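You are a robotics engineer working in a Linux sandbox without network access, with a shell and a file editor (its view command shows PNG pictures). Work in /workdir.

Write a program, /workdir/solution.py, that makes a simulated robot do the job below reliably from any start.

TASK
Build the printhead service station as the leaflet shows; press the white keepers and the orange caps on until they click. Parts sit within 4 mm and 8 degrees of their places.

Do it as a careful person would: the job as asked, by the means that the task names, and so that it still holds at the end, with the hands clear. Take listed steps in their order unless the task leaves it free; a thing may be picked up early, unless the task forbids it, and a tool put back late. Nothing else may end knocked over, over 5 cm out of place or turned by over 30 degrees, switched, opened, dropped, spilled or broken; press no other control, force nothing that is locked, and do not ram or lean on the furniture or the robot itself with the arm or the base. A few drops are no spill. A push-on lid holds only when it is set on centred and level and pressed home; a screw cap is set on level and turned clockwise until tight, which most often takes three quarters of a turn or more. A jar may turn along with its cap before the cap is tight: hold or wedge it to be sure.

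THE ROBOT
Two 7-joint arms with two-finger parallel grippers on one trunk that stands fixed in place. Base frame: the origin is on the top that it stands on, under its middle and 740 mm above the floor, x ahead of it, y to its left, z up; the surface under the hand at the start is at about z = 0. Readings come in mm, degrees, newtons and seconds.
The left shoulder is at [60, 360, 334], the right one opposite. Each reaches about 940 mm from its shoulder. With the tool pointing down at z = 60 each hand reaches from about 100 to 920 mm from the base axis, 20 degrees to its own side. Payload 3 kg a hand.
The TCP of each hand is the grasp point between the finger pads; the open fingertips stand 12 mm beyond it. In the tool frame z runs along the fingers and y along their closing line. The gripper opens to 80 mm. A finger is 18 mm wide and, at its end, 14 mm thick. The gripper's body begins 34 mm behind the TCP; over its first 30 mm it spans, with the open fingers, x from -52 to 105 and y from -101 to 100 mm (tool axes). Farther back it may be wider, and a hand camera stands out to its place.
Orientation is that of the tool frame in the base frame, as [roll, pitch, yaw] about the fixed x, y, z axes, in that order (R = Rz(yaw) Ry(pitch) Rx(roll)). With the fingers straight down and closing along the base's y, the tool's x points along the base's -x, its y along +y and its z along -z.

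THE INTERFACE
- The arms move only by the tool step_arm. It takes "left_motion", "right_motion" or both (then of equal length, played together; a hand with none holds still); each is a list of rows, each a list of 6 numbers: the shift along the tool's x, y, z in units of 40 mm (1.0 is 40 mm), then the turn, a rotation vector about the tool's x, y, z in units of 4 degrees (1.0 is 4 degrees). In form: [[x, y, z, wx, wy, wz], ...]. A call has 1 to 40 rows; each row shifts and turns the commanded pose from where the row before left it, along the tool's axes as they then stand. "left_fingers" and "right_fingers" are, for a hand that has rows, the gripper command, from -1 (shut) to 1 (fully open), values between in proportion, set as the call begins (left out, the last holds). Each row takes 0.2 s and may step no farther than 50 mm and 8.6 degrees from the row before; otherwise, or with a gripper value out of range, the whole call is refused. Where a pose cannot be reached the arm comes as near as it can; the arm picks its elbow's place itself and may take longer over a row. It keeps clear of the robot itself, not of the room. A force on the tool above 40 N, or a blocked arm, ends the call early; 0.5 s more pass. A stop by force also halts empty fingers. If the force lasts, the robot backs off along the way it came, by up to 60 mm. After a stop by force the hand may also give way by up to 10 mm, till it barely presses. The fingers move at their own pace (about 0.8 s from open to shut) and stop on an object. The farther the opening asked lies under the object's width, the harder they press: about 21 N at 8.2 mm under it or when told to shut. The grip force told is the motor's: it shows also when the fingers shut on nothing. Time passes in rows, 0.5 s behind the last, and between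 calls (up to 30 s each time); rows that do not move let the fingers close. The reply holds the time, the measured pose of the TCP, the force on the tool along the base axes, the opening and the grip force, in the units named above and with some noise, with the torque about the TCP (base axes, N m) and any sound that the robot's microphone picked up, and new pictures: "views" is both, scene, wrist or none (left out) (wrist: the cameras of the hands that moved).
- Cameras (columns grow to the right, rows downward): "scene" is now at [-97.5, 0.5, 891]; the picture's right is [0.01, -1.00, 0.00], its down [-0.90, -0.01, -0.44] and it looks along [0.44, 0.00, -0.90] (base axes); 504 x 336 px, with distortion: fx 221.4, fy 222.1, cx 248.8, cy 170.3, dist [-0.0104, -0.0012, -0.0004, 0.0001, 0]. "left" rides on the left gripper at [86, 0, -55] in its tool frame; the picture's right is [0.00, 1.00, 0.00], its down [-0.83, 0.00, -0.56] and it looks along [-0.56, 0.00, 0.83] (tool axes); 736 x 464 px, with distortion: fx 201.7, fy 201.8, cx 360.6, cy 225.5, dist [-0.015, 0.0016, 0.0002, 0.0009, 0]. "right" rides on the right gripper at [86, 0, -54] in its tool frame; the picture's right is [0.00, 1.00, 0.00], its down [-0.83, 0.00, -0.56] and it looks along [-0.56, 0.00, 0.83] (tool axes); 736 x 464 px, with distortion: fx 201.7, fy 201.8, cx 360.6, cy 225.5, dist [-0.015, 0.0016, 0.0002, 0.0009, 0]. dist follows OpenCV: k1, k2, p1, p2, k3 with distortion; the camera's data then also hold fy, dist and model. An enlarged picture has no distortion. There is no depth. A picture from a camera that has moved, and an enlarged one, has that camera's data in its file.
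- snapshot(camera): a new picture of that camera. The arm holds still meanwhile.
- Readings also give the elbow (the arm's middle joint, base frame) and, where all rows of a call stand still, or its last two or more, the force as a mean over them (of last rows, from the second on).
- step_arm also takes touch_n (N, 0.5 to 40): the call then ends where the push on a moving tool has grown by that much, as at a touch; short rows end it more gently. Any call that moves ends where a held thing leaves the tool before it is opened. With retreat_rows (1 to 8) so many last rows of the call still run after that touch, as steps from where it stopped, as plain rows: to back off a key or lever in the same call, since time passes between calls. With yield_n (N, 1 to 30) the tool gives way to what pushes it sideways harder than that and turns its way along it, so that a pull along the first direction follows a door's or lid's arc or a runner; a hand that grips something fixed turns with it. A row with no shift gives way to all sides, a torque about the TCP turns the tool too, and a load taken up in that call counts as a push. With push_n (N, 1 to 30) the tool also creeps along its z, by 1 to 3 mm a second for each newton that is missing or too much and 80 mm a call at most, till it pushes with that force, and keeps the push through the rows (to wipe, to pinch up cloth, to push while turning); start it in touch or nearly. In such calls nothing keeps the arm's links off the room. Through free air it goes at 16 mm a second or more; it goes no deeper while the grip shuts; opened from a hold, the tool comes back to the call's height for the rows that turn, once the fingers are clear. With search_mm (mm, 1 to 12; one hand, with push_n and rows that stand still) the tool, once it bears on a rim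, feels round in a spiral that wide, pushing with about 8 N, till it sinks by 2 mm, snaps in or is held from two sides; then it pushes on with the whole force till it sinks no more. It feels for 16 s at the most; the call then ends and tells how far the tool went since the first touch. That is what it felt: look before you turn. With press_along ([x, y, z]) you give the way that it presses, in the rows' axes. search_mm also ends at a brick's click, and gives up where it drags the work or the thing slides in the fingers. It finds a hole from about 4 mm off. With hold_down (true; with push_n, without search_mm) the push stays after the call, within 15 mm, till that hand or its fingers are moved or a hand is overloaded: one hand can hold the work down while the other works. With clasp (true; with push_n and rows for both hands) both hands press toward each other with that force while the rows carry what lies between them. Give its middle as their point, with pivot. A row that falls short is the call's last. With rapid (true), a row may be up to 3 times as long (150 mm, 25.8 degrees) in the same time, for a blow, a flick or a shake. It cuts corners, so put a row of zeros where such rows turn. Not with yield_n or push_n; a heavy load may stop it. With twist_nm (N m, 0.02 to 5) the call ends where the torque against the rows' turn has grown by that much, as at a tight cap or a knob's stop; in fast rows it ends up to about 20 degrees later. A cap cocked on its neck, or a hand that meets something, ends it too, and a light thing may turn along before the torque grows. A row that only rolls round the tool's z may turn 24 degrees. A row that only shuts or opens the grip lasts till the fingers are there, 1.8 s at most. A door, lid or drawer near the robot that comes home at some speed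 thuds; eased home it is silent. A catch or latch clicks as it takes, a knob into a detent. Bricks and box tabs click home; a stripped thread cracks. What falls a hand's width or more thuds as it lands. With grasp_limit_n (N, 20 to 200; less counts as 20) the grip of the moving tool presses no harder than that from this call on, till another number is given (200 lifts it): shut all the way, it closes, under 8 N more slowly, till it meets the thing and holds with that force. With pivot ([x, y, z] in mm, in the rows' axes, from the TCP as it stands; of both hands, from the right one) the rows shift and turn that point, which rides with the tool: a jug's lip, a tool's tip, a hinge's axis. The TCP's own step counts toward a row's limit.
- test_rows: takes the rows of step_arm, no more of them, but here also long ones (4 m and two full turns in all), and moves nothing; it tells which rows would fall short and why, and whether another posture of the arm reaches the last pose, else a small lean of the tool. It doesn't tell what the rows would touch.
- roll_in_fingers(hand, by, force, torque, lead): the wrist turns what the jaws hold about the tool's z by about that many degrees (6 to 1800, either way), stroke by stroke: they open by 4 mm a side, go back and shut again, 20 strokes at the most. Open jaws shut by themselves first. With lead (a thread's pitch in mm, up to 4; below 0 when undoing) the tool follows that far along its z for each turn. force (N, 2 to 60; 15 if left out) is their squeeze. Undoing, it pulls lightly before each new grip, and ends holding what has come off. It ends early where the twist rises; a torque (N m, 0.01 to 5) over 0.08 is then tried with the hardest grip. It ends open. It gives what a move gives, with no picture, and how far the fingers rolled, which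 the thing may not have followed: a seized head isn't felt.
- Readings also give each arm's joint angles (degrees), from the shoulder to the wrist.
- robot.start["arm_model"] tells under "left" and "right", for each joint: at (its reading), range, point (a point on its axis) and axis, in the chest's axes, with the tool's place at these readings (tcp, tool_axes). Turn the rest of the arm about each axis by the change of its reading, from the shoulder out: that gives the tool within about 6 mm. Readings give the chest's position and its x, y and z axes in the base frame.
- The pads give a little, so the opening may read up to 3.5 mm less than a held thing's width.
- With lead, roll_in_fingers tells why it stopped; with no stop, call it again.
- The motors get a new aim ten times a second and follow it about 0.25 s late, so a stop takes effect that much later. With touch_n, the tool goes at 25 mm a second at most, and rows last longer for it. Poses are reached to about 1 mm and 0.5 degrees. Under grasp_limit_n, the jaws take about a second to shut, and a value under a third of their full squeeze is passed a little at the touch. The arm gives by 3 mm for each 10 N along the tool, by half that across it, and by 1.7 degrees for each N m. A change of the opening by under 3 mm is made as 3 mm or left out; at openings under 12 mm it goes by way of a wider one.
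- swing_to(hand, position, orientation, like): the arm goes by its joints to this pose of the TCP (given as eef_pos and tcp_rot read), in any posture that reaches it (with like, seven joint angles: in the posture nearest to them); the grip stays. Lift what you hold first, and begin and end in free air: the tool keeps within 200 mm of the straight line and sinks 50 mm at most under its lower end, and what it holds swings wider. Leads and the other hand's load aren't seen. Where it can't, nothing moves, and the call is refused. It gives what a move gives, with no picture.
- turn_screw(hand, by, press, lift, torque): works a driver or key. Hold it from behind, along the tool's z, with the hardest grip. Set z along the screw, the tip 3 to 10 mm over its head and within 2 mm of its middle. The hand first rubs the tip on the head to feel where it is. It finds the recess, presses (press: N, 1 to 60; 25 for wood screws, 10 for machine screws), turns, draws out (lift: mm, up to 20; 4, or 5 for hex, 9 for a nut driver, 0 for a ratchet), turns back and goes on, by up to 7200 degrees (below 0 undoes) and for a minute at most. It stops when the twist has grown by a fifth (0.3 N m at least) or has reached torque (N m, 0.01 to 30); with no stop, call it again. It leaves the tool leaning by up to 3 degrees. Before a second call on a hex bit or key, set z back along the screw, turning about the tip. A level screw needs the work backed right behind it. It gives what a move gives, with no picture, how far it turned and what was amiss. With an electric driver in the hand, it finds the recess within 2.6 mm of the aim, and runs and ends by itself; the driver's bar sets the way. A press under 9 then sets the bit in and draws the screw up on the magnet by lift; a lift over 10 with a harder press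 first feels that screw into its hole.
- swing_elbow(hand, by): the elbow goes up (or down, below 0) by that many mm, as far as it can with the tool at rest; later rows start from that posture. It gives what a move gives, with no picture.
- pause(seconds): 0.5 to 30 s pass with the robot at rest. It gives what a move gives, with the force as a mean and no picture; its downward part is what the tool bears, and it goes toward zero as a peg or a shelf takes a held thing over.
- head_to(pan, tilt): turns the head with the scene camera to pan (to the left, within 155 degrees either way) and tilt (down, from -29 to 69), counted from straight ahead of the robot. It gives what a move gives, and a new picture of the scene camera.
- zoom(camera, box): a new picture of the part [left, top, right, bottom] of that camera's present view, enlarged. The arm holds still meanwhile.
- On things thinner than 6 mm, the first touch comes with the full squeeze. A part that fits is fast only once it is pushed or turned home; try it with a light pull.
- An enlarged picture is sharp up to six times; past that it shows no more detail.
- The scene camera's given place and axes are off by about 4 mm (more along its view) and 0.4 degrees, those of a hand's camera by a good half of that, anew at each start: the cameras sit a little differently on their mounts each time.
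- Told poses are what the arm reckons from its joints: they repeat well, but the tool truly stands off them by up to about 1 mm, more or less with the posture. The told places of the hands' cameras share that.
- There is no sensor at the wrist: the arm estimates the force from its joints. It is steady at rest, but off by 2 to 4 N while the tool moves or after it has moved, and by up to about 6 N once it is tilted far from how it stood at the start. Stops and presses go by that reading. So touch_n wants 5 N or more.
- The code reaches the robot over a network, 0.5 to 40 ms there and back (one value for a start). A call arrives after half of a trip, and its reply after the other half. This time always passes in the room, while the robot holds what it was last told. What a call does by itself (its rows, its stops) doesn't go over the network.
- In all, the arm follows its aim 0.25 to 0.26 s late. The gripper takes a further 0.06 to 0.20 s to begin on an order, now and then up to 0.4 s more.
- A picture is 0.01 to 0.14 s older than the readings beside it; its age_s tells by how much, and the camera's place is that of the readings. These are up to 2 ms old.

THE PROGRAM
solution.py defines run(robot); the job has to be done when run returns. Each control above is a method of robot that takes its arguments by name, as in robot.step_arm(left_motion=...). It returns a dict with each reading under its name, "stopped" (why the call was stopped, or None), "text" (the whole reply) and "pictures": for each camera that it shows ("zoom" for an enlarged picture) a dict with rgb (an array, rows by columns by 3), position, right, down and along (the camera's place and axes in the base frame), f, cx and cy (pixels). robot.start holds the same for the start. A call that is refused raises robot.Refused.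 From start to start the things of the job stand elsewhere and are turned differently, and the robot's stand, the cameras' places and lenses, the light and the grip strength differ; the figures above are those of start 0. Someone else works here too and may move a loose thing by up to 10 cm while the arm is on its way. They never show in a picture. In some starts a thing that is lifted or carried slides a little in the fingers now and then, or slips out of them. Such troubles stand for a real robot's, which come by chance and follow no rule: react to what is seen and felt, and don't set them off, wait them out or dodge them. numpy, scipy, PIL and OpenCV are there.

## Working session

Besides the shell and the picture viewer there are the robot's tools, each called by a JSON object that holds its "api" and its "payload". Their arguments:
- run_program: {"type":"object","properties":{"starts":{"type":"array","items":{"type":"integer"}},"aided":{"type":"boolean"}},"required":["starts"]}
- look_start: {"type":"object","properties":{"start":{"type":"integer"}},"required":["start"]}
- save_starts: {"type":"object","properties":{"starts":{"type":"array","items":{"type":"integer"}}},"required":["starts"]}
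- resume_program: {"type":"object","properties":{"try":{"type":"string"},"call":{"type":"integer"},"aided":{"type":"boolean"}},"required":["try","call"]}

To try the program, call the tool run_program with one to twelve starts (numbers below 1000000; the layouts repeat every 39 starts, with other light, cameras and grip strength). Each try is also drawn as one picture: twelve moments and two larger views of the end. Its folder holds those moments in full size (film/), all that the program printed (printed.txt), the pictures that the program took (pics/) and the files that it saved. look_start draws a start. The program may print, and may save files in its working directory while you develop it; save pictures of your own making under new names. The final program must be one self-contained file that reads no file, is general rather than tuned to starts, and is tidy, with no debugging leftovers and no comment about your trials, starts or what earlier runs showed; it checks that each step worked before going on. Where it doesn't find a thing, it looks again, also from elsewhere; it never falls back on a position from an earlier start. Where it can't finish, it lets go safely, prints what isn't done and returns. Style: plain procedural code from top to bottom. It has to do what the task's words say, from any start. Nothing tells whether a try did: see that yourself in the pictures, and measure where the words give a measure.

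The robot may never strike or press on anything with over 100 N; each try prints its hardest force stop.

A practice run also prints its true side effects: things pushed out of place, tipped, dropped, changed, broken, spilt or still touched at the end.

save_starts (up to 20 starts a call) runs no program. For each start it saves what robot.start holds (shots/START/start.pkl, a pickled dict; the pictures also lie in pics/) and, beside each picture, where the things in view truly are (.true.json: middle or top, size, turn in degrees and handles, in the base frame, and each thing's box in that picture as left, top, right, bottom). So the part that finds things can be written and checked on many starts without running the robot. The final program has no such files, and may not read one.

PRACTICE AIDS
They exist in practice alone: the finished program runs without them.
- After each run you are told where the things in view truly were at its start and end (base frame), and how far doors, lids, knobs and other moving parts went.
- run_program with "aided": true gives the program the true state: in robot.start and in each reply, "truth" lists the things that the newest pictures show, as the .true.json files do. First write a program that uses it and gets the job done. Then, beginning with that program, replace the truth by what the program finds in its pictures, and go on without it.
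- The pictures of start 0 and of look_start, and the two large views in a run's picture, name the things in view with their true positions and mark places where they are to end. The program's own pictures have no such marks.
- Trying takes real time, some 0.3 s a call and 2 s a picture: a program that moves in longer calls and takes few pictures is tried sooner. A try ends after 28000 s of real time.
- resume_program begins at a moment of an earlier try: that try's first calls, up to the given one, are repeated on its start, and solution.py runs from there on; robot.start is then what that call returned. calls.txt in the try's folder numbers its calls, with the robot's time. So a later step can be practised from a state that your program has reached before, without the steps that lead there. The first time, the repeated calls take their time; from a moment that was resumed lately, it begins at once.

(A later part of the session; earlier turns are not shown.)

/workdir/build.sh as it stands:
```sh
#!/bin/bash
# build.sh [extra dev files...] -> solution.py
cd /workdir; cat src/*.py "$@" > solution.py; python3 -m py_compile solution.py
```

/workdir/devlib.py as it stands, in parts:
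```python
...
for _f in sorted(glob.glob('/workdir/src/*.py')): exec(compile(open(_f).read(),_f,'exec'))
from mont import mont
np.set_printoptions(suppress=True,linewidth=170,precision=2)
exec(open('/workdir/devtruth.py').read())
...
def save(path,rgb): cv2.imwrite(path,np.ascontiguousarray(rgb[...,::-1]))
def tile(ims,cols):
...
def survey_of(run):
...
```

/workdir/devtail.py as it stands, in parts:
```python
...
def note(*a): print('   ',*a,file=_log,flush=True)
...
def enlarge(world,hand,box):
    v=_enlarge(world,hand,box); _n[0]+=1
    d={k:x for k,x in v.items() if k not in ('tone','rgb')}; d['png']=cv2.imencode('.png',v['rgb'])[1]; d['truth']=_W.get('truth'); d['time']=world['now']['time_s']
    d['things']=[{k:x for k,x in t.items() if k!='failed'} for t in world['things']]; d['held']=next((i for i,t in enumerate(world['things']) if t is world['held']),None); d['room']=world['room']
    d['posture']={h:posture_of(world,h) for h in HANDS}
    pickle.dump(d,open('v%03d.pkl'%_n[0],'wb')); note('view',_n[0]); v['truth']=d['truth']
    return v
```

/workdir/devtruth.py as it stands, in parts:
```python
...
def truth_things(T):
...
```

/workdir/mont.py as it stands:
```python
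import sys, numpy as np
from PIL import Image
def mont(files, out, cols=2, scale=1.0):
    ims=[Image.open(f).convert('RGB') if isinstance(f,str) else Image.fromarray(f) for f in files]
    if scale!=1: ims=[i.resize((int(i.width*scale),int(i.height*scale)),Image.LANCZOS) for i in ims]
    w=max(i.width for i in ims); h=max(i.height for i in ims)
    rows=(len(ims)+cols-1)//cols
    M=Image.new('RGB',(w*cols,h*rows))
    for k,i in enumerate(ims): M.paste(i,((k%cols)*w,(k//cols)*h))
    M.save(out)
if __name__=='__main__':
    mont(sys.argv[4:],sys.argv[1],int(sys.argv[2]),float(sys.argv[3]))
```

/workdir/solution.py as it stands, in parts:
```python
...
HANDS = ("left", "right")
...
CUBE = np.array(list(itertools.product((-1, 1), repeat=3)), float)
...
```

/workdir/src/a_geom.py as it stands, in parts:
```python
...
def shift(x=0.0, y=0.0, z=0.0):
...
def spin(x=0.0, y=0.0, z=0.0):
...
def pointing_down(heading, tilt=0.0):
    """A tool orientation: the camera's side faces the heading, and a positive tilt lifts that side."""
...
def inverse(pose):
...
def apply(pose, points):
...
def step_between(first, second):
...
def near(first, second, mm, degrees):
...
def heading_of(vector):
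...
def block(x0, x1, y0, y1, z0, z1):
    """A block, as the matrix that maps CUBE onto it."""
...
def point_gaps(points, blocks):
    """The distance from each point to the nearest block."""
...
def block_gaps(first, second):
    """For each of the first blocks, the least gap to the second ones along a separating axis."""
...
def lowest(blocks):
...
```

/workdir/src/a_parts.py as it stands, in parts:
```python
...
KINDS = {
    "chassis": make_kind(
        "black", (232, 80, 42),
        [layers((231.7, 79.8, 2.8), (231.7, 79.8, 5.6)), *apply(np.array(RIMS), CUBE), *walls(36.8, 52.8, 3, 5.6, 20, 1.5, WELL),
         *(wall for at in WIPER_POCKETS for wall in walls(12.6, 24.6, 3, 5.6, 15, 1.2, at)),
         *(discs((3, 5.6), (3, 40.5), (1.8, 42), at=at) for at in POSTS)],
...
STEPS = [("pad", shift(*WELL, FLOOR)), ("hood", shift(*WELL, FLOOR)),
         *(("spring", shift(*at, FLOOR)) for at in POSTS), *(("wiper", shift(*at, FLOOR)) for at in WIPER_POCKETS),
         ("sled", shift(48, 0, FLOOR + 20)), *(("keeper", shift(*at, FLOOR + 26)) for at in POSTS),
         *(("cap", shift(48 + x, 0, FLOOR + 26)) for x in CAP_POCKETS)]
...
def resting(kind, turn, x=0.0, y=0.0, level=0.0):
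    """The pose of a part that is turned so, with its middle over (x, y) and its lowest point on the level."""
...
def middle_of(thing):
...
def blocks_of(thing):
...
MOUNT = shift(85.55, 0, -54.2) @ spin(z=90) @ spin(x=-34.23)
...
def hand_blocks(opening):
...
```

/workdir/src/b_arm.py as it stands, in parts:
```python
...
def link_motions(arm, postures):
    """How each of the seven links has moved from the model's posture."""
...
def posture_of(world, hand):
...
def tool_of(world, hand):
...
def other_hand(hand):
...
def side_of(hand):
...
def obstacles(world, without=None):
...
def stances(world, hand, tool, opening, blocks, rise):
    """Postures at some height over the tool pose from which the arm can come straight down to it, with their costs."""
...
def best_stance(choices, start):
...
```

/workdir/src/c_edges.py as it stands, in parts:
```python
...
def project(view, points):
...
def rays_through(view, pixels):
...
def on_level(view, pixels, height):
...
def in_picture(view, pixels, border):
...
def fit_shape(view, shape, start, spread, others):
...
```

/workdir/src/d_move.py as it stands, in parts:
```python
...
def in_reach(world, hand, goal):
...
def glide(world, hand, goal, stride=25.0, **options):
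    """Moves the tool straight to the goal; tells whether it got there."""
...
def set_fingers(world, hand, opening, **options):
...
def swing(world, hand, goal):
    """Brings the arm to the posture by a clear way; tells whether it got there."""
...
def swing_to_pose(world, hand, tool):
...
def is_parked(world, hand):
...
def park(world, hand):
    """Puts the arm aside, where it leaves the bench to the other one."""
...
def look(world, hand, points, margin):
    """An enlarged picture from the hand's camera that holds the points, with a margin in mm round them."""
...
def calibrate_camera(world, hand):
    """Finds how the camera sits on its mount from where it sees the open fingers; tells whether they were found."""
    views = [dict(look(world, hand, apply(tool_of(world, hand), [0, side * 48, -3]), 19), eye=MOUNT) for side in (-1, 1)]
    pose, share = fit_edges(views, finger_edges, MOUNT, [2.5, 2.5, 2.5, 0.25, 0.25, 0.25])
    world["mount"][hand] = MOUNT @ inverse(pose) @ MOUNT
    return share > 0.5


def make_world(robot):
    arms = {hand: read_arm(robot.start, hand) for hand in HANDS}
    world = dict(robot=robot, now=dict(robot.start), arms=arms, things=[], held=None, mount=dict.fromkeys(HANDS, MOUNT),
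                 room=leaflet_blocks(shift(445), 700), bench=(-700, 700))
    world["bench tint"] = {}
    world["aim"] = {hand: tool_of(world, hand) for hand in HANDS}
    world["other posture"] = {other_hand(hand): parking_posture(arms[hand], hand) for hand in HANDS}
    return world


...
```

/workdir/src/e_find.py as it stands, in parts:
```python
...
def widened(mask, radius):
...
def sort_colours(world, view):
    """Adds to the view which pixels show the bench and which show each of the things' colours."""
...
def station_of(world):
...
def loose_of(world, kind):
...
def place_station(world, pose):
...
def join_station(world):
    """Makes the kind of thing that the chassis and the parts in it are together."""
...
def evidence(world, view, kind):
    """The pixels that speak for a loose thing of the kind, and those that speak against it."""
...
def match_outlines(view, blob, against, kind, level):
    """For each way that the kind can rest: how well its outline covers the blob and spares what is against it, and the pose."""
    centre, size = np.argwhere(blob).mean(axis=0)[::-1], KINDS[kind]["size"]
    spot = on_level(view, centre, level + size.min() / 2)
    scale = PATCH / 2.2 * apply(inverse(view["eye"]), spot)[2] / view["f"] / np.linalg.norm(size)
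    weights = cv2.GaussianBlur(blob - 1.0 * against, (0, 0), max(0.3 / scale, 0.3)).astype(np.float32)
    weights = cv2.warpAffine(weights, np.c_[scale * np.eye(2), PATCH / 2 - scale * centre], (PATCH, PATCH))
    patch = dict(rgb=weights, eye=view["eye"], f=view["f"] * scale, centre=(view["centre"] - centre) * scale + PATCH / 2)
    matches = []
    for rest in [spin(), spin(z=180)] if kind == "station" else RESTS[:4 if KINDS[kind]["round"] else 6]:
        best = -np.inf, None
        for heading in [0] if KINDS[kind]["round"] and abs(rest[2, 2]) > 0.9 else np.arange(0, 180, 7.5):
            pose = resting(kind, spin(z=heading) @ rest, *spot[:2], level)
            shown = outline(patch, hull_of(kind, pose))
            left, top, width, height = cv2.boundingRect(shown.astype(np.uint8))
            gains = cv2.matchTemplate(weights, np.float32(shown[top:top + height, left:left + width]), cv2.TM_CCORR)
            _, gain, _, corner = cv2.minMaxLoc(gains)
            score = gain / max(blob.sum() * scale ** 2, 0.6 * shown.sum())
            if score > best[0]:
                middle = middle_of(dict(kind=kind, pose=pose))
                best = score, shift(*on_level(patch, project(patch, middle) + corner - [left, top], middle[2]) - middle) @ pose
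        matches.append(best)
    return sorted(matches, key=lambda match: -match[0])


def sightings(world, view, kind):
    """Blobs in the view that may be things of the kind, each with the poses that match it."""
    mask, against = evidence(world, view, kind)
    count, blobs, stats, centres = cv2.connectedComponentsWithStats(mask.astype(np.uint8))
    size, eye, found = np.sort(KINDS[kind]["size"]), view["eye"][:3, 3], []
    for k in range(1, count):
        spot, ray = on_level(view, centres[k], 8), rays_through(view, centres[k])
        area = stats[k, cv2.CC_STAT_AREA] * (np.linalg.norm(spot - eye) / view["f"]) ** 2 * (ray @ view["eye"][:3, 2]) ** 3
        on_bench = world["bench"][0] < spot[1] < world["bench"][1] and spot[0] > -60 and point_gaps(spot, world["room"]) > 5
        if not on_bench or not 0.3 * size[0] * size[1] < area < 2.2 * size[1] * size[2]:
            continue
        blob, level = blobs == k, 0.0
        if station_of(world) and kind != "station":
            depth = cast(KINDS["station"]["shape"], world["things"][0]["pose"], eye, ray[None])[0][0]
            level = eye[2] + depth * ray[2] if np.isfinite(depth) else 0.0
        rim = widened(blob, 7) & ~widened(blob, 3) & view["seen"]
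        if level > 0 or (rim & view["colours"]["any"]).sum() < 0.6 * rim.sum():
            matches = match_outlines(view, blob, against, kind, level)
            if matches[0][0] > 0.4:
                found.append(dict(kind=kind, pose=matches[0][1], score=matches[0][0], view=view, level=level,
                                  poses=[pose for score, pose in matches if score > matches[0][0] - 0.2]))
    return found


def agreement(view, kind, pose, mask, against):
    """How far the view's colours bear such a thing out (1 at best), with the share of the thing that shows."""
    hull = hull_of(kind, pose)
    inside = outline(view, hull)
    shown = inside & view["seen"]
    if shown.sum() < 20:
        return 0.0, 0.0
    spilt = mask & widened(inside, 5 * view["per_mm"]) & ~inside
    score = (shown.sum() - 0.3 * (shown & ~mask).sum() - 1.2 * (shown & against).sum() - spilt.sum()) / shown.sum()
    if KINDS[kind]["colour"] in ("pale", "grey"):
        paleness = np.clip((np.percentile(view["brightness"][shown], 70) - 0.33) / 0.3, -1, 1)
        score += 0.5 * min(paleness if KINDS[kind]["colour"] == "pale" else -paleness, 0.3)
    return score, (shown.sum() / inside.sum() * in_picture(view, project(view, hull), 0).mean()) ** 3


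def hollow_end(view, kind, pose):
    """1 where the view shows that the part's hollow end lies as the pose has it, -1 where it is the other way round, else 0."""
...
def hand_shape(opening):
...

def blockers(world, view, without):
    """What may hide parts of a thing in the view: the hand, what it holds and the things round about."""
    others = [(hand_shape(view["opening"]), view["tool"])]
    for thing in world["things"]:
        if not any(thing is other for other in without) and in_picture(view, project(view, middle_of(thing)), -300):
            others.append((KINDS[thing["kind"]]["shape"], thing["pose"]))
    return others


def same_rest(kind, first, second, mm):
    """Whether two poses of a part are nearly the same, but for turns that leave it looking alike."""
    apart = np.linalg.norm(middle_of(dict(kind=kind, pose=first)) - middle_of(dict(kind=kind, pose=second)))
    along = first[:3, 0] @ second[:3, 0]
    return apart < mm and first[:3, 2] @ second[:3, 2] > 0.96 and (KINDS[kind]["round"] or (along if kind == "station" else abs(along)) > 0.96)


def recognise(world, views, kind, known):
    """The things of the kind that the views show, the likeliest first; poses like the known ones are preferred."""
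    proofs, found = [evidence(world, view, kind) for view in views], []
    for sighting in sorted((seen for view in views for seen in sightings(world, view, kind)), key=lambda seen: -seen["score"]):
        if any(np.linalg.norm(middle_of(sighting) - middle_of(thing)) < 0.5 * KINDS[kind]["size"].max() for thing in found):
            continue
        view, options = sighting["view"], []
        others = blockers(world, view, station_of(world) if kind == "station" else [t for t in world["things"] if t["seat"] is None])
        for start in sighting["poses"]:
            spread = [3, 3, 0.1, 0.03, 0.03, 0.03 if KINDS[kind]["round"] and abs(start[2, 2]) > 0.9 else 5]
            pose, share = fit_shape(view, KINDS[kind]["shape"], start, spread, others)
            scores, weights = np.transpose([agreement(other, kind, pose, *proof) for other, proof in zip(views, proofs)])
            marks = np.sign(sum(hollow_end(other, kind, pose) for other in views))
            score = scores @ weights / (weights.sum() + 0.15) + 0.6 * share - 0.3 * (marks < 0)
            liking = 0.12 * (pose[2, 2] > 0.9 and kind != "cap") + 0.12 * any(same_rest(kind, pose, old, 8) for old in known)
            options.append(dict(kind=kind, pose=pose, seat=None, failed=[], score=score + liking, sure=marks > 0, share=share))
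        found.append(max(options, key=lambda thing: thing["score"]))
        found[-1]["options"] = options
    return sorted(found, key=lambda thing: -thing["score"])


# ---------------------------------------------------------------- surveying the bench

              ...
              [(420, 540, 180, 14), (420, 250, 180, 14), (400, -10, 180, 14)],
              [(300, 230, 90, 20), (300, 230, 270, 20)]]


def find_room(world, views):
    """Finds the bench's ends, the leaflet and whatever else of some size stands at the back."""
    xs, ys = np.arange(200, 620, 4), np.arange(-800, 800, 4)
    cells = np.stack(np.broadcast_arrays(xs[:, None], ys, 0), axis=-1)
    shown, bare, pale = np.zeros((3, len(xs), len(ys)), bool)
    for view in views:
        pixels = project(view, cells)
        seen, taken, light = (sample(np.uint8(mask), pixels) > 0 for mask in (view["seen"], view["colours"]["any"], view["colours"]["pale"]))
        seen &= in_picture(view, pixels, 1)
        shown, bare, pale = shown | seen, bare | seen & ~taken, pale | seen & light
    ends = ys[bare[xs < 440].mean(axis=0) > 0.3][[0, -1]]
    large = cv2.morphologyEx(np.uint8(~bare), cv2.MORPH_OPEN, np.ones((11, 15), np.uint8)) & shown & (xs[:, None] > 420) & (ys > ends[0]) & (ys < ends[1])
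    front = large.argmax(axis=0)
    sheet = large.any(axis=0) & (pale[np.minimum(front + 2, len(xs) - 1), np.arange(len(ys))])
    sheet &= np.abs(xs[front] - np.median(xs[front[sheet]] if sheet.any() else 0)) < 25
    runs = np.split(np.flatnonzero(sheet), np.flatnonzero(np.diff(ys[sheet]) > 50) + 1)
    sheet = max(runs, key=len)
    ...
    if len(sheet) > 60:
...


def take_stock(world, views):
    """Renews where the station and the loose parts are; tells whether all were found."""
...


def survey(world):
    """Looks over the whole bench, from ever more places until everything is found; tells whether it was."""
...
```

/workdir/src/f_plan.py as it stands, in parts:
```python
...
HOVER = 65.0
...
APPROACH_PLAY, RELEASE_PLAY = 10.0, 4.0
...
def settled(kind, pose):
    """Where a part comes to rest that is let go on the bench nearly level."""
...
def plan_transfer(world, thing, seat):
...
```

```bash
cd /workdir; sed -i 's/(ys > ends\[0\]) & (ys < ends\[1\])/(ys > ends[0] + 30) \& (ys < ends[1] - 30)/' src/e_find.py; cat > tmp/dbg.py <<'EOF'
exec(open('/workdir/devlib.py').read())
w,V,T=survey_of(sys.argv[1]); find_room(w,V); take_stock(w,V)
for k in sys.argv[2:]:
    print([middle_of(t).round() for t in truth_things(T) if t['kind']==k],[middle_of(t).round() for t in w['things'] if t['kind']==k])
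    for s in recognise(w,V,k,[]): print(k,middle_of(s).round(),round(s['score'],2),[(round(o['score'],2),round(o['share'],2)) for o in s['options']])
ims=[]
for t in truth_things(T):
    if t['kind']==sys.argv[2]:
        for v in V:
            c=project(v,middle_of(t))
            if in_picture(v,c,30):
                c=c.astype(int); sl=np.s_[c[1]-30:c[1]+30,c[0]-30:c[0]+30]
                ims.append(cv2.resize(np.vstack([v['rgb'][sl],np.uint8(np.dstack([v['colours']['grey'],v['colours']['pale'],v['seen']])[sl])*255]),None,fx=3,fy=3,interpolation=0))
save('tmp/m.png',tile(ims,8))
EOF
python3 tmp/dbg.py runs/012_start25 spring keeper
```

```text
[array([ 474., -108.,   10.]), array([465., 127.,  10.])] [array([462., 127.,  10.]), array([218., 216.,   9.])]
spring [462. 127.  10.] 1.27 [(np.float64(1.27), np.float64(0.78)), (np.float64(1.15), np.float64(0.78)), (np.float64(0.84), np.float64(0.73)), (np.float64(0.85), np.float64(0.73))]
spring [218. 216.   9.] 1.18 [(np.float64(1.18), np.float64(0.57)), (np.float64(1.18), np.float64(0.57))]
spring [ 475. -106.   10.] 1.13 [(np.float64(0.82), np.float64(0.66)), (np.float64(0.82), np.float64(0.66)), (np.float64(1.13), np.float64(0.76)), (np.float64(1.01), np.float64(0.76))]
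spring [202. 233.   9.] 1.03 [(np.float64(1.02), np.float64(0.44)), (np.float64(1.03), np.float64(0.42))]
spring [453. -13.  10.] 0.72 [(np.float64(0.72), np.float64(0.73)), (np.float64(0.6), np.float64(0.73)), (np.float64(0.49), np.float64(0.59)), (np.float64(0.49), np.float64(0.59))]
spring [ 363. -151.   10.] 0.68 [(np.float64(0.68), np.float64(0.73)), (np.float64(0.56), np.float64(0.73)), (np.float64(0.44), np.float64(0.64)), (np.float64(0.43), np.float64(0.63))]
spring [ 130. -432.    6.] -0.19 [(np.float64(-0.2), np.float64(0.18)), (np.float64(-0.19), np.float64(0.19))]
[array([457., -13.,   7.]), array([ 366., -152.,    7.])] [array([ 364., -150.,    7.]), array([455., -15.,   7.])]
keeper [ 364. -150.    7.] 1.23 [(np.float64(1.17), np.float64(0.83)), (np.float64(0.9), np.float64(0.67)), (np.float64(0.86), np.float64(0.62)), (np.float64(1.23), np.float64(0.8))]
keeper [455. -15.   7.] 1.02 [(np.float64(0.98), np.float64(0.68)), (np.float64(1.02), np.float64(0.73)), (np.float64(0.87), np.float64(0.62)), (np.float64(0.86), np.float64(0.68))]
keeper [218. 214.  10.] 0.54 [(np.float64(0.3), np.float64(0.27)), (np.float64(0.33), np.float64(0.27)), (np.float64(0.54), np.float64(0.41)), (np.float64(0.35), np.float64(0.26))]
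keeper [204. 230.  10.] 0.54 [(np.float64(0.47), np.float64(0.32)), (np.float64(0.48), np.float64(0.32)), (np.float64(0.47), np.float64(0.37)), (np.float64(0.54), np.float64(0.34))]
keeper [464. 124.   7.] 0.52 [(np.float64(0.52), np.float64(0.77)), (np.float64(0.4), np.float64(0.68)), (np.float64(0.27), np.float64(0.59)), (np.float64(0.41), np.float64(0.71))]
keeper [ 475. -106.    7.] 0.31 [(np.float64(0.12), np.float64(0.7)), (np.float64(0.2), np.float64(0.69)), (np.float64(0.19), np.float64(0.66)), (np.float64(0.31), np.float64(0.66))]
keeper [466. 131.   7.] 0.25 [(np.float64(0.15), np.float64(0.7)), (np.float64(0.25), np.float64(0.74)), (np.float64(0.2), np.float64(0.69)), (np.float64(0.17), np.float64(0.71))]
keeper [ 133. -434.    7.] -0.41 [(np.float64(-0.49), np.float64(0.2)), (np.float64(-0.53), np.float64(0.19)), (np.float64(-0.41), np.float64(0.24)), (np.float64(-0.47), np.float64(0.23))]
```

View /workdir/tmp/m.png

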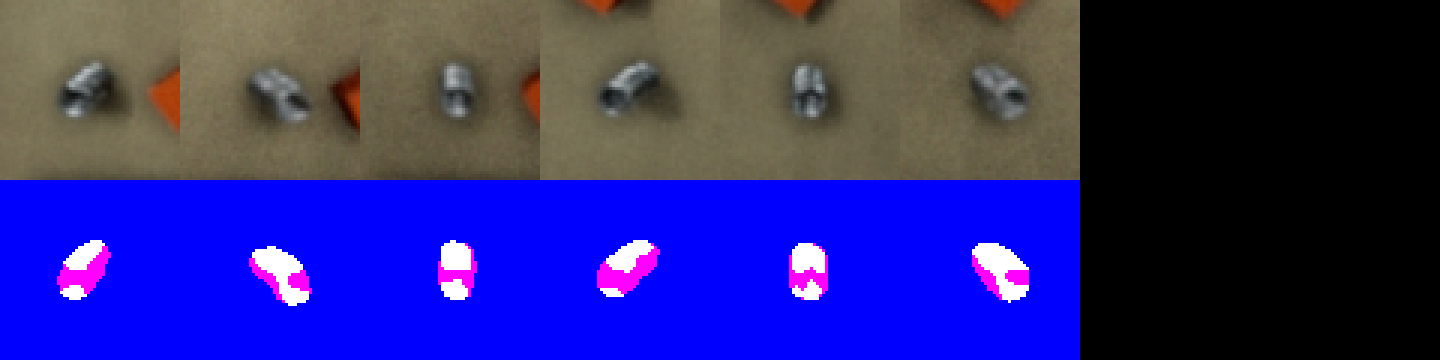

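```bash
cd /workdir; python3 - <<'EOF'
s=open('src/e_find.py').read()
a=s.index('def sightings'); b=s.index('def agreement')
s=s[:a]+'''def levels_under(world, view, pixel, kind):
    """The heights on which a thing that shows at the pixel may rest: the bench, or parts of the station."""
    if kind == "station" or not world["mishaps"]:
        return [0.0]
    size, levels = KINDS[kind]["size"], set()
    for piece in [block(-900, 900, -900, 900, -1, 0), *(world["things"][0]["pose"] @ KINDS["station"]["blocks"])]:
        top = apply(piece, [0, 0, 1])[2]
        if point_gaps(on_level(view, pixel, top + size.min() / 2) * [1, 1, 0] + [0, 0, top], piece[None]) < size.min() / 2:
            levels.add(round(top))
    under = on_level(view, pixel, size.min() / 2) * [1, 1, 0]
    if point_gaps(under, blocks_of(world["things"][0])) == 0:
        levels.discard(0)
    return sorted(levels)


def sightings(world, view, kind, mask, against):
    """Blobs in the view that may be things of the kind, each with the poses that match it."""
    count, blobs, stats, centres = cv2.connectedComponentsWithStats(mask.astype(np.uint8))
    size, eye, found = np.sort(KINDS[kind]["size"]), view["eye"][:3, 3], []
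    for k in range(1, count):
        spot, ray = on_level(view, centres[k], 8), rays_through(view, centres[k])
        area = stats[k, cv2.CC_STAT_AREA] * (np.linalg.norm(spot - eye) / view["f"]) ** 2 * (ray @ view["eye"][:3, 2]) ** 3
        on_bench = world["bench"][0] < spot[1] < world["bench"][1] and spot[0] > -60 and point_gaps(spot, world["room"]) > 5
        if not on_bench or not 0.3 * size[0] * size[1] < area < 2.6 * size[1] * size[2]:
            continue
        blob, levels = blobs == k, levels_under(world, view, centres[k], kind)
        rim = widened(blob, 7) & ~widened(blob, 3) & view["seen"]
        if any(levels) or (rim & view["colours"]["any"]).sum() < 0.6 * rim.sum():
            matches = sorted((match for level in levels for match in match_outlines(view, blob, against, kind, level)), key=lambda match: -match[0])
            if matches and matches[0][0] > 0.4:
                found.append(dict(kind=kind, pose=matches[0][1], score=matches[0][0], view=view,
                                  poses=[pose for score, pose in matches[:10] if score > matches[0][0] - 0.2]))
    return found


'''+s[b:]
s=s.replace('''        matches.append(best)
    return sorted(matches, key=lambda match: -match[0])
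''','''        matches.append(best)
    return matches
''')
a=s.index('def recognise'); b=s.index('# ---------------------------------------------------------------- surveying')
s=s[:a]+'''def is_upright(thing):
    return thing["pose"][2, 2] > 0.9


def is_perched(thing):
    """Whether a loose part lies on something other than the bench."""
    return lowest(blocks_of(thing)) > 2 or np.abs(thing["pose"][2, :3]).max() < 0.998


def refined(view, kind, start, others):
    """The pose near the start that fits the view's edges best, and the share of them that was found."""
    perched = is_perched(dict(kind=kind, pose=start))
    spread = np.array([3, 3, 2, 6, 6, 5] if perched else [3, 3, 0.1, 0.03, 0.03, 5])
    if KINDS[kind]["round"] and abs(start[2, 2]) > 0.9:
        spread[5] = 0.03
    pose, share = fit_shape(view, KINDS[kind]["shape"], start, spread, others)
    return (pose if perched else settled(kind, pose)), share


def recognise(world, views, kind, known):
    """The things of the kind that the views show, the likeliest first; poses like the known ones are preferred."""
    proofs, found = [evidence(world, view, kind) for view in views], []
    blobs = [blob for view, proof in zip(views, proofs) for blob in sightings(world, view, kind, *proof)]
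    for blob in sorted(blobs, key=lambda blob: -blob["score"]):
        if any(np.linalg.norm(middle_of(blob) - middle_of(thing)) < 0.5 * KINDS[kind]["size"].max() for thing in found):
            continue
        others, options = blockers(blob["view"], station_of(world) if kind != "station" else []), []
        for start in blob["poses"]:
            pose, share = refined(blob["view"], kind, start, others)
            scores, weights = np.transpose([agreement(view, kind, pose, *proof) for view, proof in zip(views, proofs)])
            score = scores @ weights / (weights.sum() + 0.15) + 0.6 * share
            score -= 0.3 * (sum(hollow_end(view, kind, pose) for view in views) < 0)
            score += 0.12 * (pose[2, 2] > 0.9 and kind != "cap") + 0.12 * any(same_rest(kind, pose, old, 8) for old in known)
            options.append(dict(kind=kind, pose=pose, score=score, share=share))
        found.append(max(options, key=lambda thing: thing["score"]))
        note("  seen", kind, middle_of(found[-1]), found[-1]["pose"][2, :3], [(round(float(o["score"]), 2), round(float(o["share"]), 2)) for o in options])
    return sorted(found, key=lambda thing: -thing["score"])


'''+s[b:]
a=s.index('def blockers'); b=s.index('def same_rest')
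s=s[:a]+'''def blockers(view, things):
    """What may hide parts of a thing in the view: the hand and those of the things that are near."""
    near_by = [thing for thing in things if in_picture(view, project(view, apply(blocks_of(thing), CUBE)), -200).any()]
    return [(hand_shape(view["opening"]), view["tool"]), *((KINDS[thing["kind"]]["shape"], thing["pose"]) for thing in near_by)]


'''+s[b:]
a=s.index('def take_stock'); b=s.index('def survey(')
s=s[:a]+'''def steps_left(world):
    return [(kind, seat) for kind, seat in STEPS if not any(thing["seat"] is seat for thing in world["things"])]


def take_stock(world, views):
    """Renews where the station and the loose parts are; tells whether all were found."""
    before = world["things"]
    join_station(world)
    stations = recognise(world, views, "station", [thing["pose"] for thing in before[:1]])
    if not stations or stations[0]["score"] < 1.05:
        return False
    world["things"] = station_of(world) or [dict(kind="chassis", seat=shift())]
    place_station(world, stations[0]["pose"])
    wanted = [kind for kind, _ in steps_left(world)]
    candidates = [found for kind in dict.fromkeys(wanted)
                  for found in recognise(world, views, kind, [old["pose"] for old in before if old["kind"] == kind]) if found["score"] > 0.85]
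    for found in candidates:
        dismissed = sum(np.linalg.norm(middle_of(found) - place) < 10 for place in world["dismissed"])
        found["score"] -= 0.3 * is_perched(found) + 0.3 * dismissed
    for found in sorted(candidates, key=lambda found: -found["score"]):
        kind, pose = found["kind"], found["pose"]
        if kind in wanted and all(point_gaps(middle_of(found), blocks_of(thing)) > 3 for thing in world["things"] if thing["seat"] is None):
            plain = is_upright(found) and not is_perched(found) and kind != "cap"
            thing = next((old for old in before if old["kind"] == kind and old["seat"] is None and same_rest(kind, pose, old["pose"], 8)),
                         dict(kind=kind, seat=None, failed=[], doubt=0 if plain else CLOSE_LOOK))
            world["things"].append(dict(thing, pose=pose, doubt=min(thing["doubt"], CLOSE_LOOK)))
            wanted.remove(kind)
    return not wanted


'''+s[b:]
s=s.replace('''

def find_room''','''
# How far (mm) round its supposed place a part is looked for: one whose way round is in doubt, and one that has gone astray.
CLOSE_LOOK, WIDE_LOOK = 20, 110


def find_room''',1).replace('270, 20)]]\n\n# How','270, 20)]]\n# How')
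open('src/e_find.py','w').write(s)
s=open('src/d_move.py').read()
s=s.replace("bench=(-700, 700))","bench=(-700, 700), mishaps=0, dismissed=[])")
s=s.replace("    return share > 0.5\n","    note('calibrated', step_between(MOUNT, world['mount'][hand]), share)\n    return share > 0.7\n")
open('src/d_move.py','w').write(s)
EOF
cat > src/g_job.py <<'EOF'


# ---------------------------------------------------------------- close looks


def corners_of(thing):
    return apply(blocks_of(thing), CUBE).reshape(-1, 3)


def look_for(world, hand, thing, margin):
    """Finds a loose part anew in a picture from where the hand is; tells whether it is there."""
    kind, old = thing["kind"], thing["pose"]
    view = sort_colours(world, look(world, hand, corners_of(thing), margin))
    twins = [middle_of(other) for other in loose_of(world, kind) if other is not thing]
    found = [seen for seen in recognise(world, [view], kind, [old])
             if seen["score"] > 0.9 and all(np.linalg.norm(middle_of(seen) - twin) > 10 for twin in twins)]
    if found:
        pose = max(found, key=lambda seen: seen["score"] - 0.3 * is_perched(seen))["pose"]
        turn = heading_of(pose[:3, :2].T @ old[:3, 0])
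        if not KINDS[kind]["round"] or abs(pose[2, 2]) < 0.9:
            turn = 180 * round(turn / 180)
        thing["pose"] = pose @ spin(z=turn)
    return bool(found)


def inspect(world, thing):
    """Settles where a part is and which way round, by a look at one of its ends; a part that is not there is struck off."""
    middle, blocks, options = middle_of(thing), obstacles(world), []
    for hand, heading, tilt in itertools.product(HANDS, range(0, 360, 30), (0, 20)):
        way = spin(z=heading)[:3, 0]
        if abs(way @ thing["pose"][:3, 2]) > 0.8 or abs(thing["pose"][2, 2]) > 0.5:
            tool = shift(*(middle + (40 + tilt) * way + [0, 0, 118 - tilt])) @ pointing_down(heading, tilt)
            cost, posture = best_stance(stances(world, hand, tool, 80, blocks, 0), posture_of(world, hand))
            if posture is not None:
                options.append((cost + 8 * (not is_parked(world, other_hand(hand))), hand, posture))
    for _, hand, posture in sorted(options, key=lambda option: option[0])[:4]:
        if park(world, other_hand(hand)) and swing(world, hand, posture):
            if not look_for(world, hand, thing, thing["doubt"]):
                break
            thing["doubt"] = CLOSE_LOOK if thing["doubt"] > CLOSE_LOOK else 0
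            return
    else:
        if thing["doubt"] == CLOSE_LOOK:
            thing["doubt"] = 0
            return
    if thing["doubt"] == CLOSE_LOOK:
        world["dismissed"].append(middle)
    world["things"] = [other for other in world["things"] if other is not thing]
    world["mishaps"] += 1


def refit_station(world, view):
    """Corrects the station's pose from a close view; tells whether it is where it was thought to be."""
    start, others = world["things"][0]["pose"], blockers(view, [thing for thing in world["things"] if thing["seat"] is None])
    pose, share = fit_shape(view, KINDS["station"]["shape"], start, [2.5, 2.5, 0.1, 0.03, 0.03, 1], others)
    note("station", step_between(start, pose), round(share, 2))
    if share > 0.5:
        place_station(world, settled("station", pose))
    return share > 0.5


def refit_grip(world, view, thing, hold):
    """Corrects how the part sits between the fingers, where it may have slid; tells whether it was seen there."""
    inside = dict(view, eye=world["mount"][hold["hand"]])
    for slide, twist in ((1.5, 2.5), (5, 10)):
        pose, share = fit_shape(inside, KINDS[thing["kind"]]["shape"], hold["grip"], [slide, 0.15, slide, 0.3, twist, 0.3],
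                                [(hand_shape(view["opening"]), shift())])
        note("grip", step_between(hold["grip"], pose), round(share, 2))
        if share > 0.5:
            hold["grip"] = pose
            break
    thing["pose"] = view["tool"] @ hold["grip"]
    return share > 0.5


def sits_in_seat(world, hand, thing):
    view = look(world, hand, corners_of(thing), 15)
    others = blockers(view, [other for other in world["things"] if other is not thing])
    pose, share = fit_shape(view, KINDS[thing["kind"]]["shape"], thing["pose"], [1.5, 1.5, 0.7, 2, 2, 0.03 if KINDS[thing["kind"]]["round"] else 2], others)
    note("seated", step_between(thing["pose"], pose), round(share, 2))
    return share > 0.35 and near(pose, thing["pose"], 3.5, 7)


# ---------------------------------------------------------------- taking, seating and putting down

# How far above its seat each part first meets its guide, and where a part is tried next (mm) if it does not go in.
LEADS = dict(pad=14.2, hood=28, spring=36.2, wiper=9.2, sled=16.2, keeper=10.2, cap=5)
OFFSETS = [(0, 0), (0.8, 0), (-0.8, 0), (0, 0.8), (0, -0.8), (1.2, 1.2), (-1.2, -1.2), (1.2, -1.2), (-1.2, 1.2)]
CLICKING = ("keeper", "cap")


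def has_hold(world, hold):
    return 0.6 * hold["width"] < world["now"][hold["hand"] + "_width"] < hold["width"] + 2.5


def rise(world, hand, height):
    """Draws the tool straight up to the height."""
    if height > world["aim"][hand][2, 3] + 1:
        glide(world, hand, shift(z=height - world["aim"][hand][2, 3]) @ world["aim"][hand], 15)


def fits_at(world, thing, hand, tool, opening):
    pieces = tool @ hand_blocks(opening)
    return block_gaps(pieces, obstacles(world, thing)).min() > -0.7 and lowest(pieces) > -0.5 and in_reach(world, hand, tool)


def take(world, thing, hold):
    """Picks the part up; tells whether the hand holds it."""
    hand, planned = hold["hand"], thing["pose"]
    if not (park(world, other_hand(hand)) and swing(world, hand, hold["posture"])):
        thing["failed"].append((hand, hold["tool"]))
        return False
    if not look_for(world, hand, thing, 15):
        thing["doubt"] = WIDE_LOOK
        return False
    tool = hold["tool"] = thing["pose"] @ inverse(hold["grip"])
    if not same_rest(thing["kind"], planned, thing["pose"], 8):
        return False
    if not fits_at(world, thing, hand, tool, hold["width"] + APPROACH_PLAY):
        thing["failed"].append((hand, tool))
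        return False
    set_fingers(world, hand, hold["width"] + APPROACH_PLAY)
    if glide(world, hand, shift(z=40) @ tool) and glide(world, hand, tool, 5, touch_n=7):
        set_fingers(world, hand, 0)
        note("took", step_between(tool, tool_of(world, hand)), hold["width"], world["now"][hand + "_width"])
        if has_hold(world, hold):
            hold["grip"] = inverse(tool_of(world, hand)) @ thing["pose"]
            hold["grip"][1, 3] -= apply(hold["grip"], [0, 0, KINDS[thing["kind"]]["size"][2] / 2])[1]
            world["held"] = thing
            rise(world, hand, tool[2, 3] + HOVER)
            return True
        set_fingers(world, hand, hold["width"] + APPROACH_PLAY)
    rise(world, hand, tool[2, 3] + HOVER)
    thing["failed"].append((hand, tool))
    thing["doubt"] = WIDE_LOOK
    return False


def let_go(world, thing, hold, play):
    hand = hold["hand"]
    thing["pose"], world["held"] = tool_of(world, hand) @ hold["grip"], None
    set_fingers(world, hand, hold["width"] + play)
    rise(world, hand, world["aim"][hand][2, 3] + HOVER)


def set_down(world, thing, hold, tool):
    """Lowers the held part to the tool pose, or until it touches, and lets go."""
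    hand = hold["hand"]
    glide(world, hand, shift(z=45) @ tool)
    if has_hold(world, hold):
        glide(world, hand, tool, 4, touch_n=6)
    if has_hold(world, hold):
        let_go(world, thing, hold, APPROACH_PLAY)
        thing.update(pose=settled(thing["kind"], thing["pose"]), failed=[])


def aim_at_seat(world, thing, hold, goal):
    """The tool pose that puts the held part in its seat, from one picture of both; None if either is amiss."""
    hand = hold["hand"]
    thing["pose"] = tool_of(world, hand) @ hold["grip"]
    view = look(world, hand, np.r_[corners_of(thing), corners_of(dict(thing, pose=world["things"][0]["pose"] @ goal))], 22)
    if not refit_grip(world, view, thing, hold):
        return None
    if not refit_station(world, view):
        world["stale"] = True
        return None
    tool = world["things"][0]["pose"] @ goal @ inverse(hold["grip"])
    return tool if fits_at(world, thing, hand, tool, hold["width"] + RELEASE_PLAY) else None


def press(world, hand, forces):
    """Presses straight down, ever harder, until something clicks; tells whether it did."""
    for force in forces:
        glide(world, hand, shift(z=-4 - 0.4 * force) @ world["aim"][hand], 1, touch_n=force)
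        if "snap" in world["now"]["text"]:
            return True
    return False


def press_with_fingertips(world, hand, thing):
    tool = tool_of(world, hand)
    top = apply(thing["pose"], [0, 0, KINDS[thing["kind"]]["size"][2]])
    tool[:3, 3] = top - 12 * tool[:3, 2]
    set_fingers(world, hand, 0)
    clicked = False
    if glide(world, hand, shift(z=12) @ tool):
        glide(world, hand, shift(z=-4) @ tool, 2, touch_n=7)
        clicked = "snap" in world["now"]["text"] or press(world, hand, (16, 26, 36))
    rise(world, hand, tool[2, 3] + HOVER)
    return clicked


def insert(world, thing, hold, goal):
    """Lowers the held part into its seat; tells whether it went in and whether it clicked on the way."""
    hand, lead = hold["hand"], LEADS[thing["kind"]]
    for _ in range(2):
        tool = aim_at_seat(world, thing, hold, goal)
        if tool is None or not glide(world, hand, shift(z=lead + 7) @ tool, 15):
            return False, False
    for x, y in OFFSETS:
        aim = shift(*world["things"][0]["pose"][:3, :2] @ [x, y]) @ tool
        if (x, y) != OFFSETS[0]:
            glide(world, hand, shift(z=max(short + 3, 0)) @ aim, 5)
        if has_hold(world, hold):
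            glide(world, hand, shift(z=-5) @ aim, 2.5, touch_n=7)
        short = tool_of(world, hand)[2, 3] - tool[2, 3]
        note("down", step_between(tool, tool_of(world, hand)))
        if not has_hold(world, hold) or short < 3:
            break
        rise(world, hand, tool[2, 3] + short + 3)
    return has_hold(world, hold) and short < 3, "snap" in world["now"]["text"]


def seat_part(world, thing, seat, hold, goal):
    """Puts the held part in its seat, presses it home if it is one that clicks, and checks it."""
    hand, clicks = hold["hand"], thing["kind"] in CLICKING
    went_in, clicked = insert(world, thing, hold, goal)
    if not went_in:
        return
    if clicks and not clicked:
        clicked = press(world, hand, (16, 24))
    let_go(world, thing, hold, RELEASE_PLAY)
    thing["pose"] = world["things"][0]["pose"] @ seat
    sits = sits_in_seat(world, hand, thing)
    if clicks and sits and not clicked:
        clicked = press_with_fingertips(world, hand, thing)
    if clicked if clicks else sits:
        thing["seat"] = seat
        join_station(world)
    else:
        thing["doubt"] = WIDE_LOOK
        world["mishaps"] += 1


def deliver(world, thing, seat, hold, release):
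    """Takes the held part to its release; if that goes wrong, it is put back, or noted as fallen."""
    hand = hold["hand"]
    if has_hold(world, hold) and swing(world, hand, release["posture"]):
        if release["goal"] is None:
            set_down(world, thing, hold, release["tool"])
        else:
            seat_part(world, thing, seat, hold, release["goal"])
    if world["held"] is thing and has_hold(world, hold):
        note("PUT BACK")
        rise(world, hand, release["tool"][2, 3] + HOVER)
        back = has_hold(world, hold) and swing(world, hand, hold["posture"])
        if has_hold(world, hold):
            set_down(world, thing, hold, hold["tool"] if back else shift(z=20 - world["aim"][hand][2, 3]) @ world["aim"][hand])
        thing["failed"].append((hand, hold["tool"]))
    if world["held"] is thing:
        note("FELL")
        thing.update(pose=resting(thing["kind"], spin(), *tool_of(world, hand)[:2, 3]), doubt=WIDE_LOOK, failed=[])
        world["held"] = None
        world["mishaps"] += 1
        rise(world, hand, 120)


# ---------------------------------------------------------------- the job


def move_part(world, thing, seat):
    """Moves the part one step nearer to its seat (or just aside, without a seat); tells whether there was a way to try."""
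    plan = plan_transfer(world, thing, seat)
    note("PLAN", thing["kind"], plan and (plan[0]["hand"], plan[1]["goal"] is not None))
    if plan and take(world, thing, plan[0]):
        deliver(world, thing, seat, *plan)
    return bool(plan)


def work_on(world, kind, seat):
    """Does whatever comes next for one step of the leaflet."""
    if world["stale"] or not loose_of(world, kind):
        note("SURVEY")
        world["stale"] = False
        survey(world)
    parts = sorted(loose_of(world, kind), key=lambda thing: (-is_perched(thing), -thing["doubt"] // WIDE_LOOK, -thing["pose"][2, 2].round(), thing["doubt"]))
    for thing in parts:
        if thing["doubt"]:
            note("INSPECT", kind, thing["doubt"])
            return inspect(world, thing)
        if move_part(world, thing, seat):
            return
    for thing in parts:
        if thing["failed"]:
            thing["failed"] = []
            return
        others = [other for other in world["things"] if other["seat"] is None and other is not thing]
        for other in sorted(others, key=lambda other: np.linalg.norm(middle_of(other) - middle_of(thing)))[:2]:
            if np.linalg.norm(middle_of(other) - middle_of(thing)) < 120 and move_part(world, other, None):
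                return
    world["stale"] = True


def get_ready(world):
    """Parks both arms and calibrates their cameras."""
    for hand, arm in world["arms"].items():
        parked = link_motions(arm, world["other posture"][other_hand(hand)])[6] @ arm["tool"]
        glide(world, hand, parked, 35, **{hand + "_fingers": 1.0})
    for hand in HANDS:
        for x, y in ((310, 430), (310, 250), (250, 100)):
            tool = shift(x, y * side_of(hand), 120) @ pointing_down(180, 25)
            if park(world, other_hand(hand)) and swing_to_pose(world, hand, tool) and calibrate_camera(world, hand):
                break


def run(robot):
    world = make_world(robot)
    get_ready(world)
    for kind, seat in STEPS:
        for _ in range(16):
            work_on(world, kind, seat)
            if any(thing["seat"] is seat for thing in world["things"]):
                break
        else:
            break
    for hand in HANDS:
        park(world, hand)
    if steps_left(world):
        print("Not done: these parts are not in place:", ", ".join(kind for kind, _ in steps_left(world)))
EOF
python3 - <<'EOF'
s=open('/workdir/src/d_move.py').read()
s=s.replace("mishaps=0, dismissed=[])","mishaps=0, dismissed=[], stale=True)")
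open('/workdir/src/d_move.py','w').write(s)
s=open('/workdir/devlib.py').read()
s=s.replace("from mont import mont","from mont import mont\ndef note(*a): pass")
open('/workdir/devlib.py','w').write(s)
s=open('/workdir/devtail.py').read()
s=s.replace("d['things']=[","d['mount']=world['mount']; d['things']=[")
s+='''_run=run
def run(robot):
    _run(robot); note('END')
'''
open('/workdir/devtail.py','w').write(s)
EOF
python3 tmp/det3.py runs/012_start{25,18,7}; sed -n '/PLAN hood/,/PLAN spring/p' runs/011_start13/log.txt | grep -E "above|lined|down|grip|station"
```

```text
start25 25s True n=14 worst 5mm minscore 9.00 | bench [-552  708] leaf [514.  72.] 432 90 true [(array([514.,  75.]), 90)] others [(array([556., 454.]), 120)]
start18 22s True n=14 worst 4mm minscore 9.00 | bench [-560  700] leaf [518.  70.] 428 90 true [(array([514.,  75.]), 90)] others [(array([560., 436.]), 100), (array([556., 562.]), 96)]
start7 32s True n=14 worst 5mm minscore 9.00 | bench [-760  512] leaf [ 514. -126.] 428 90 true [(array([ 514., -125.]), 90)] others []
    station [-1.37  0.85 -0.02 -0.   -0.   -0.24] 0.68
    grip [ 0.23 -0.11 -0.27 -0.08  0.13 -0.09] 0.81
    above [-0.36 -0.35 -0.8   0.1  -0.1   0.1 ]
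    lined [ 0.44  0.15 -0.1   0.1  -0.1   0.1 ]
    down [ 0.44  0.25  0.2  -0.   -0.1   0.1 ]
```

```bash
cd /workdir
./build.sh devtail.py
```

```text
(no output)
```

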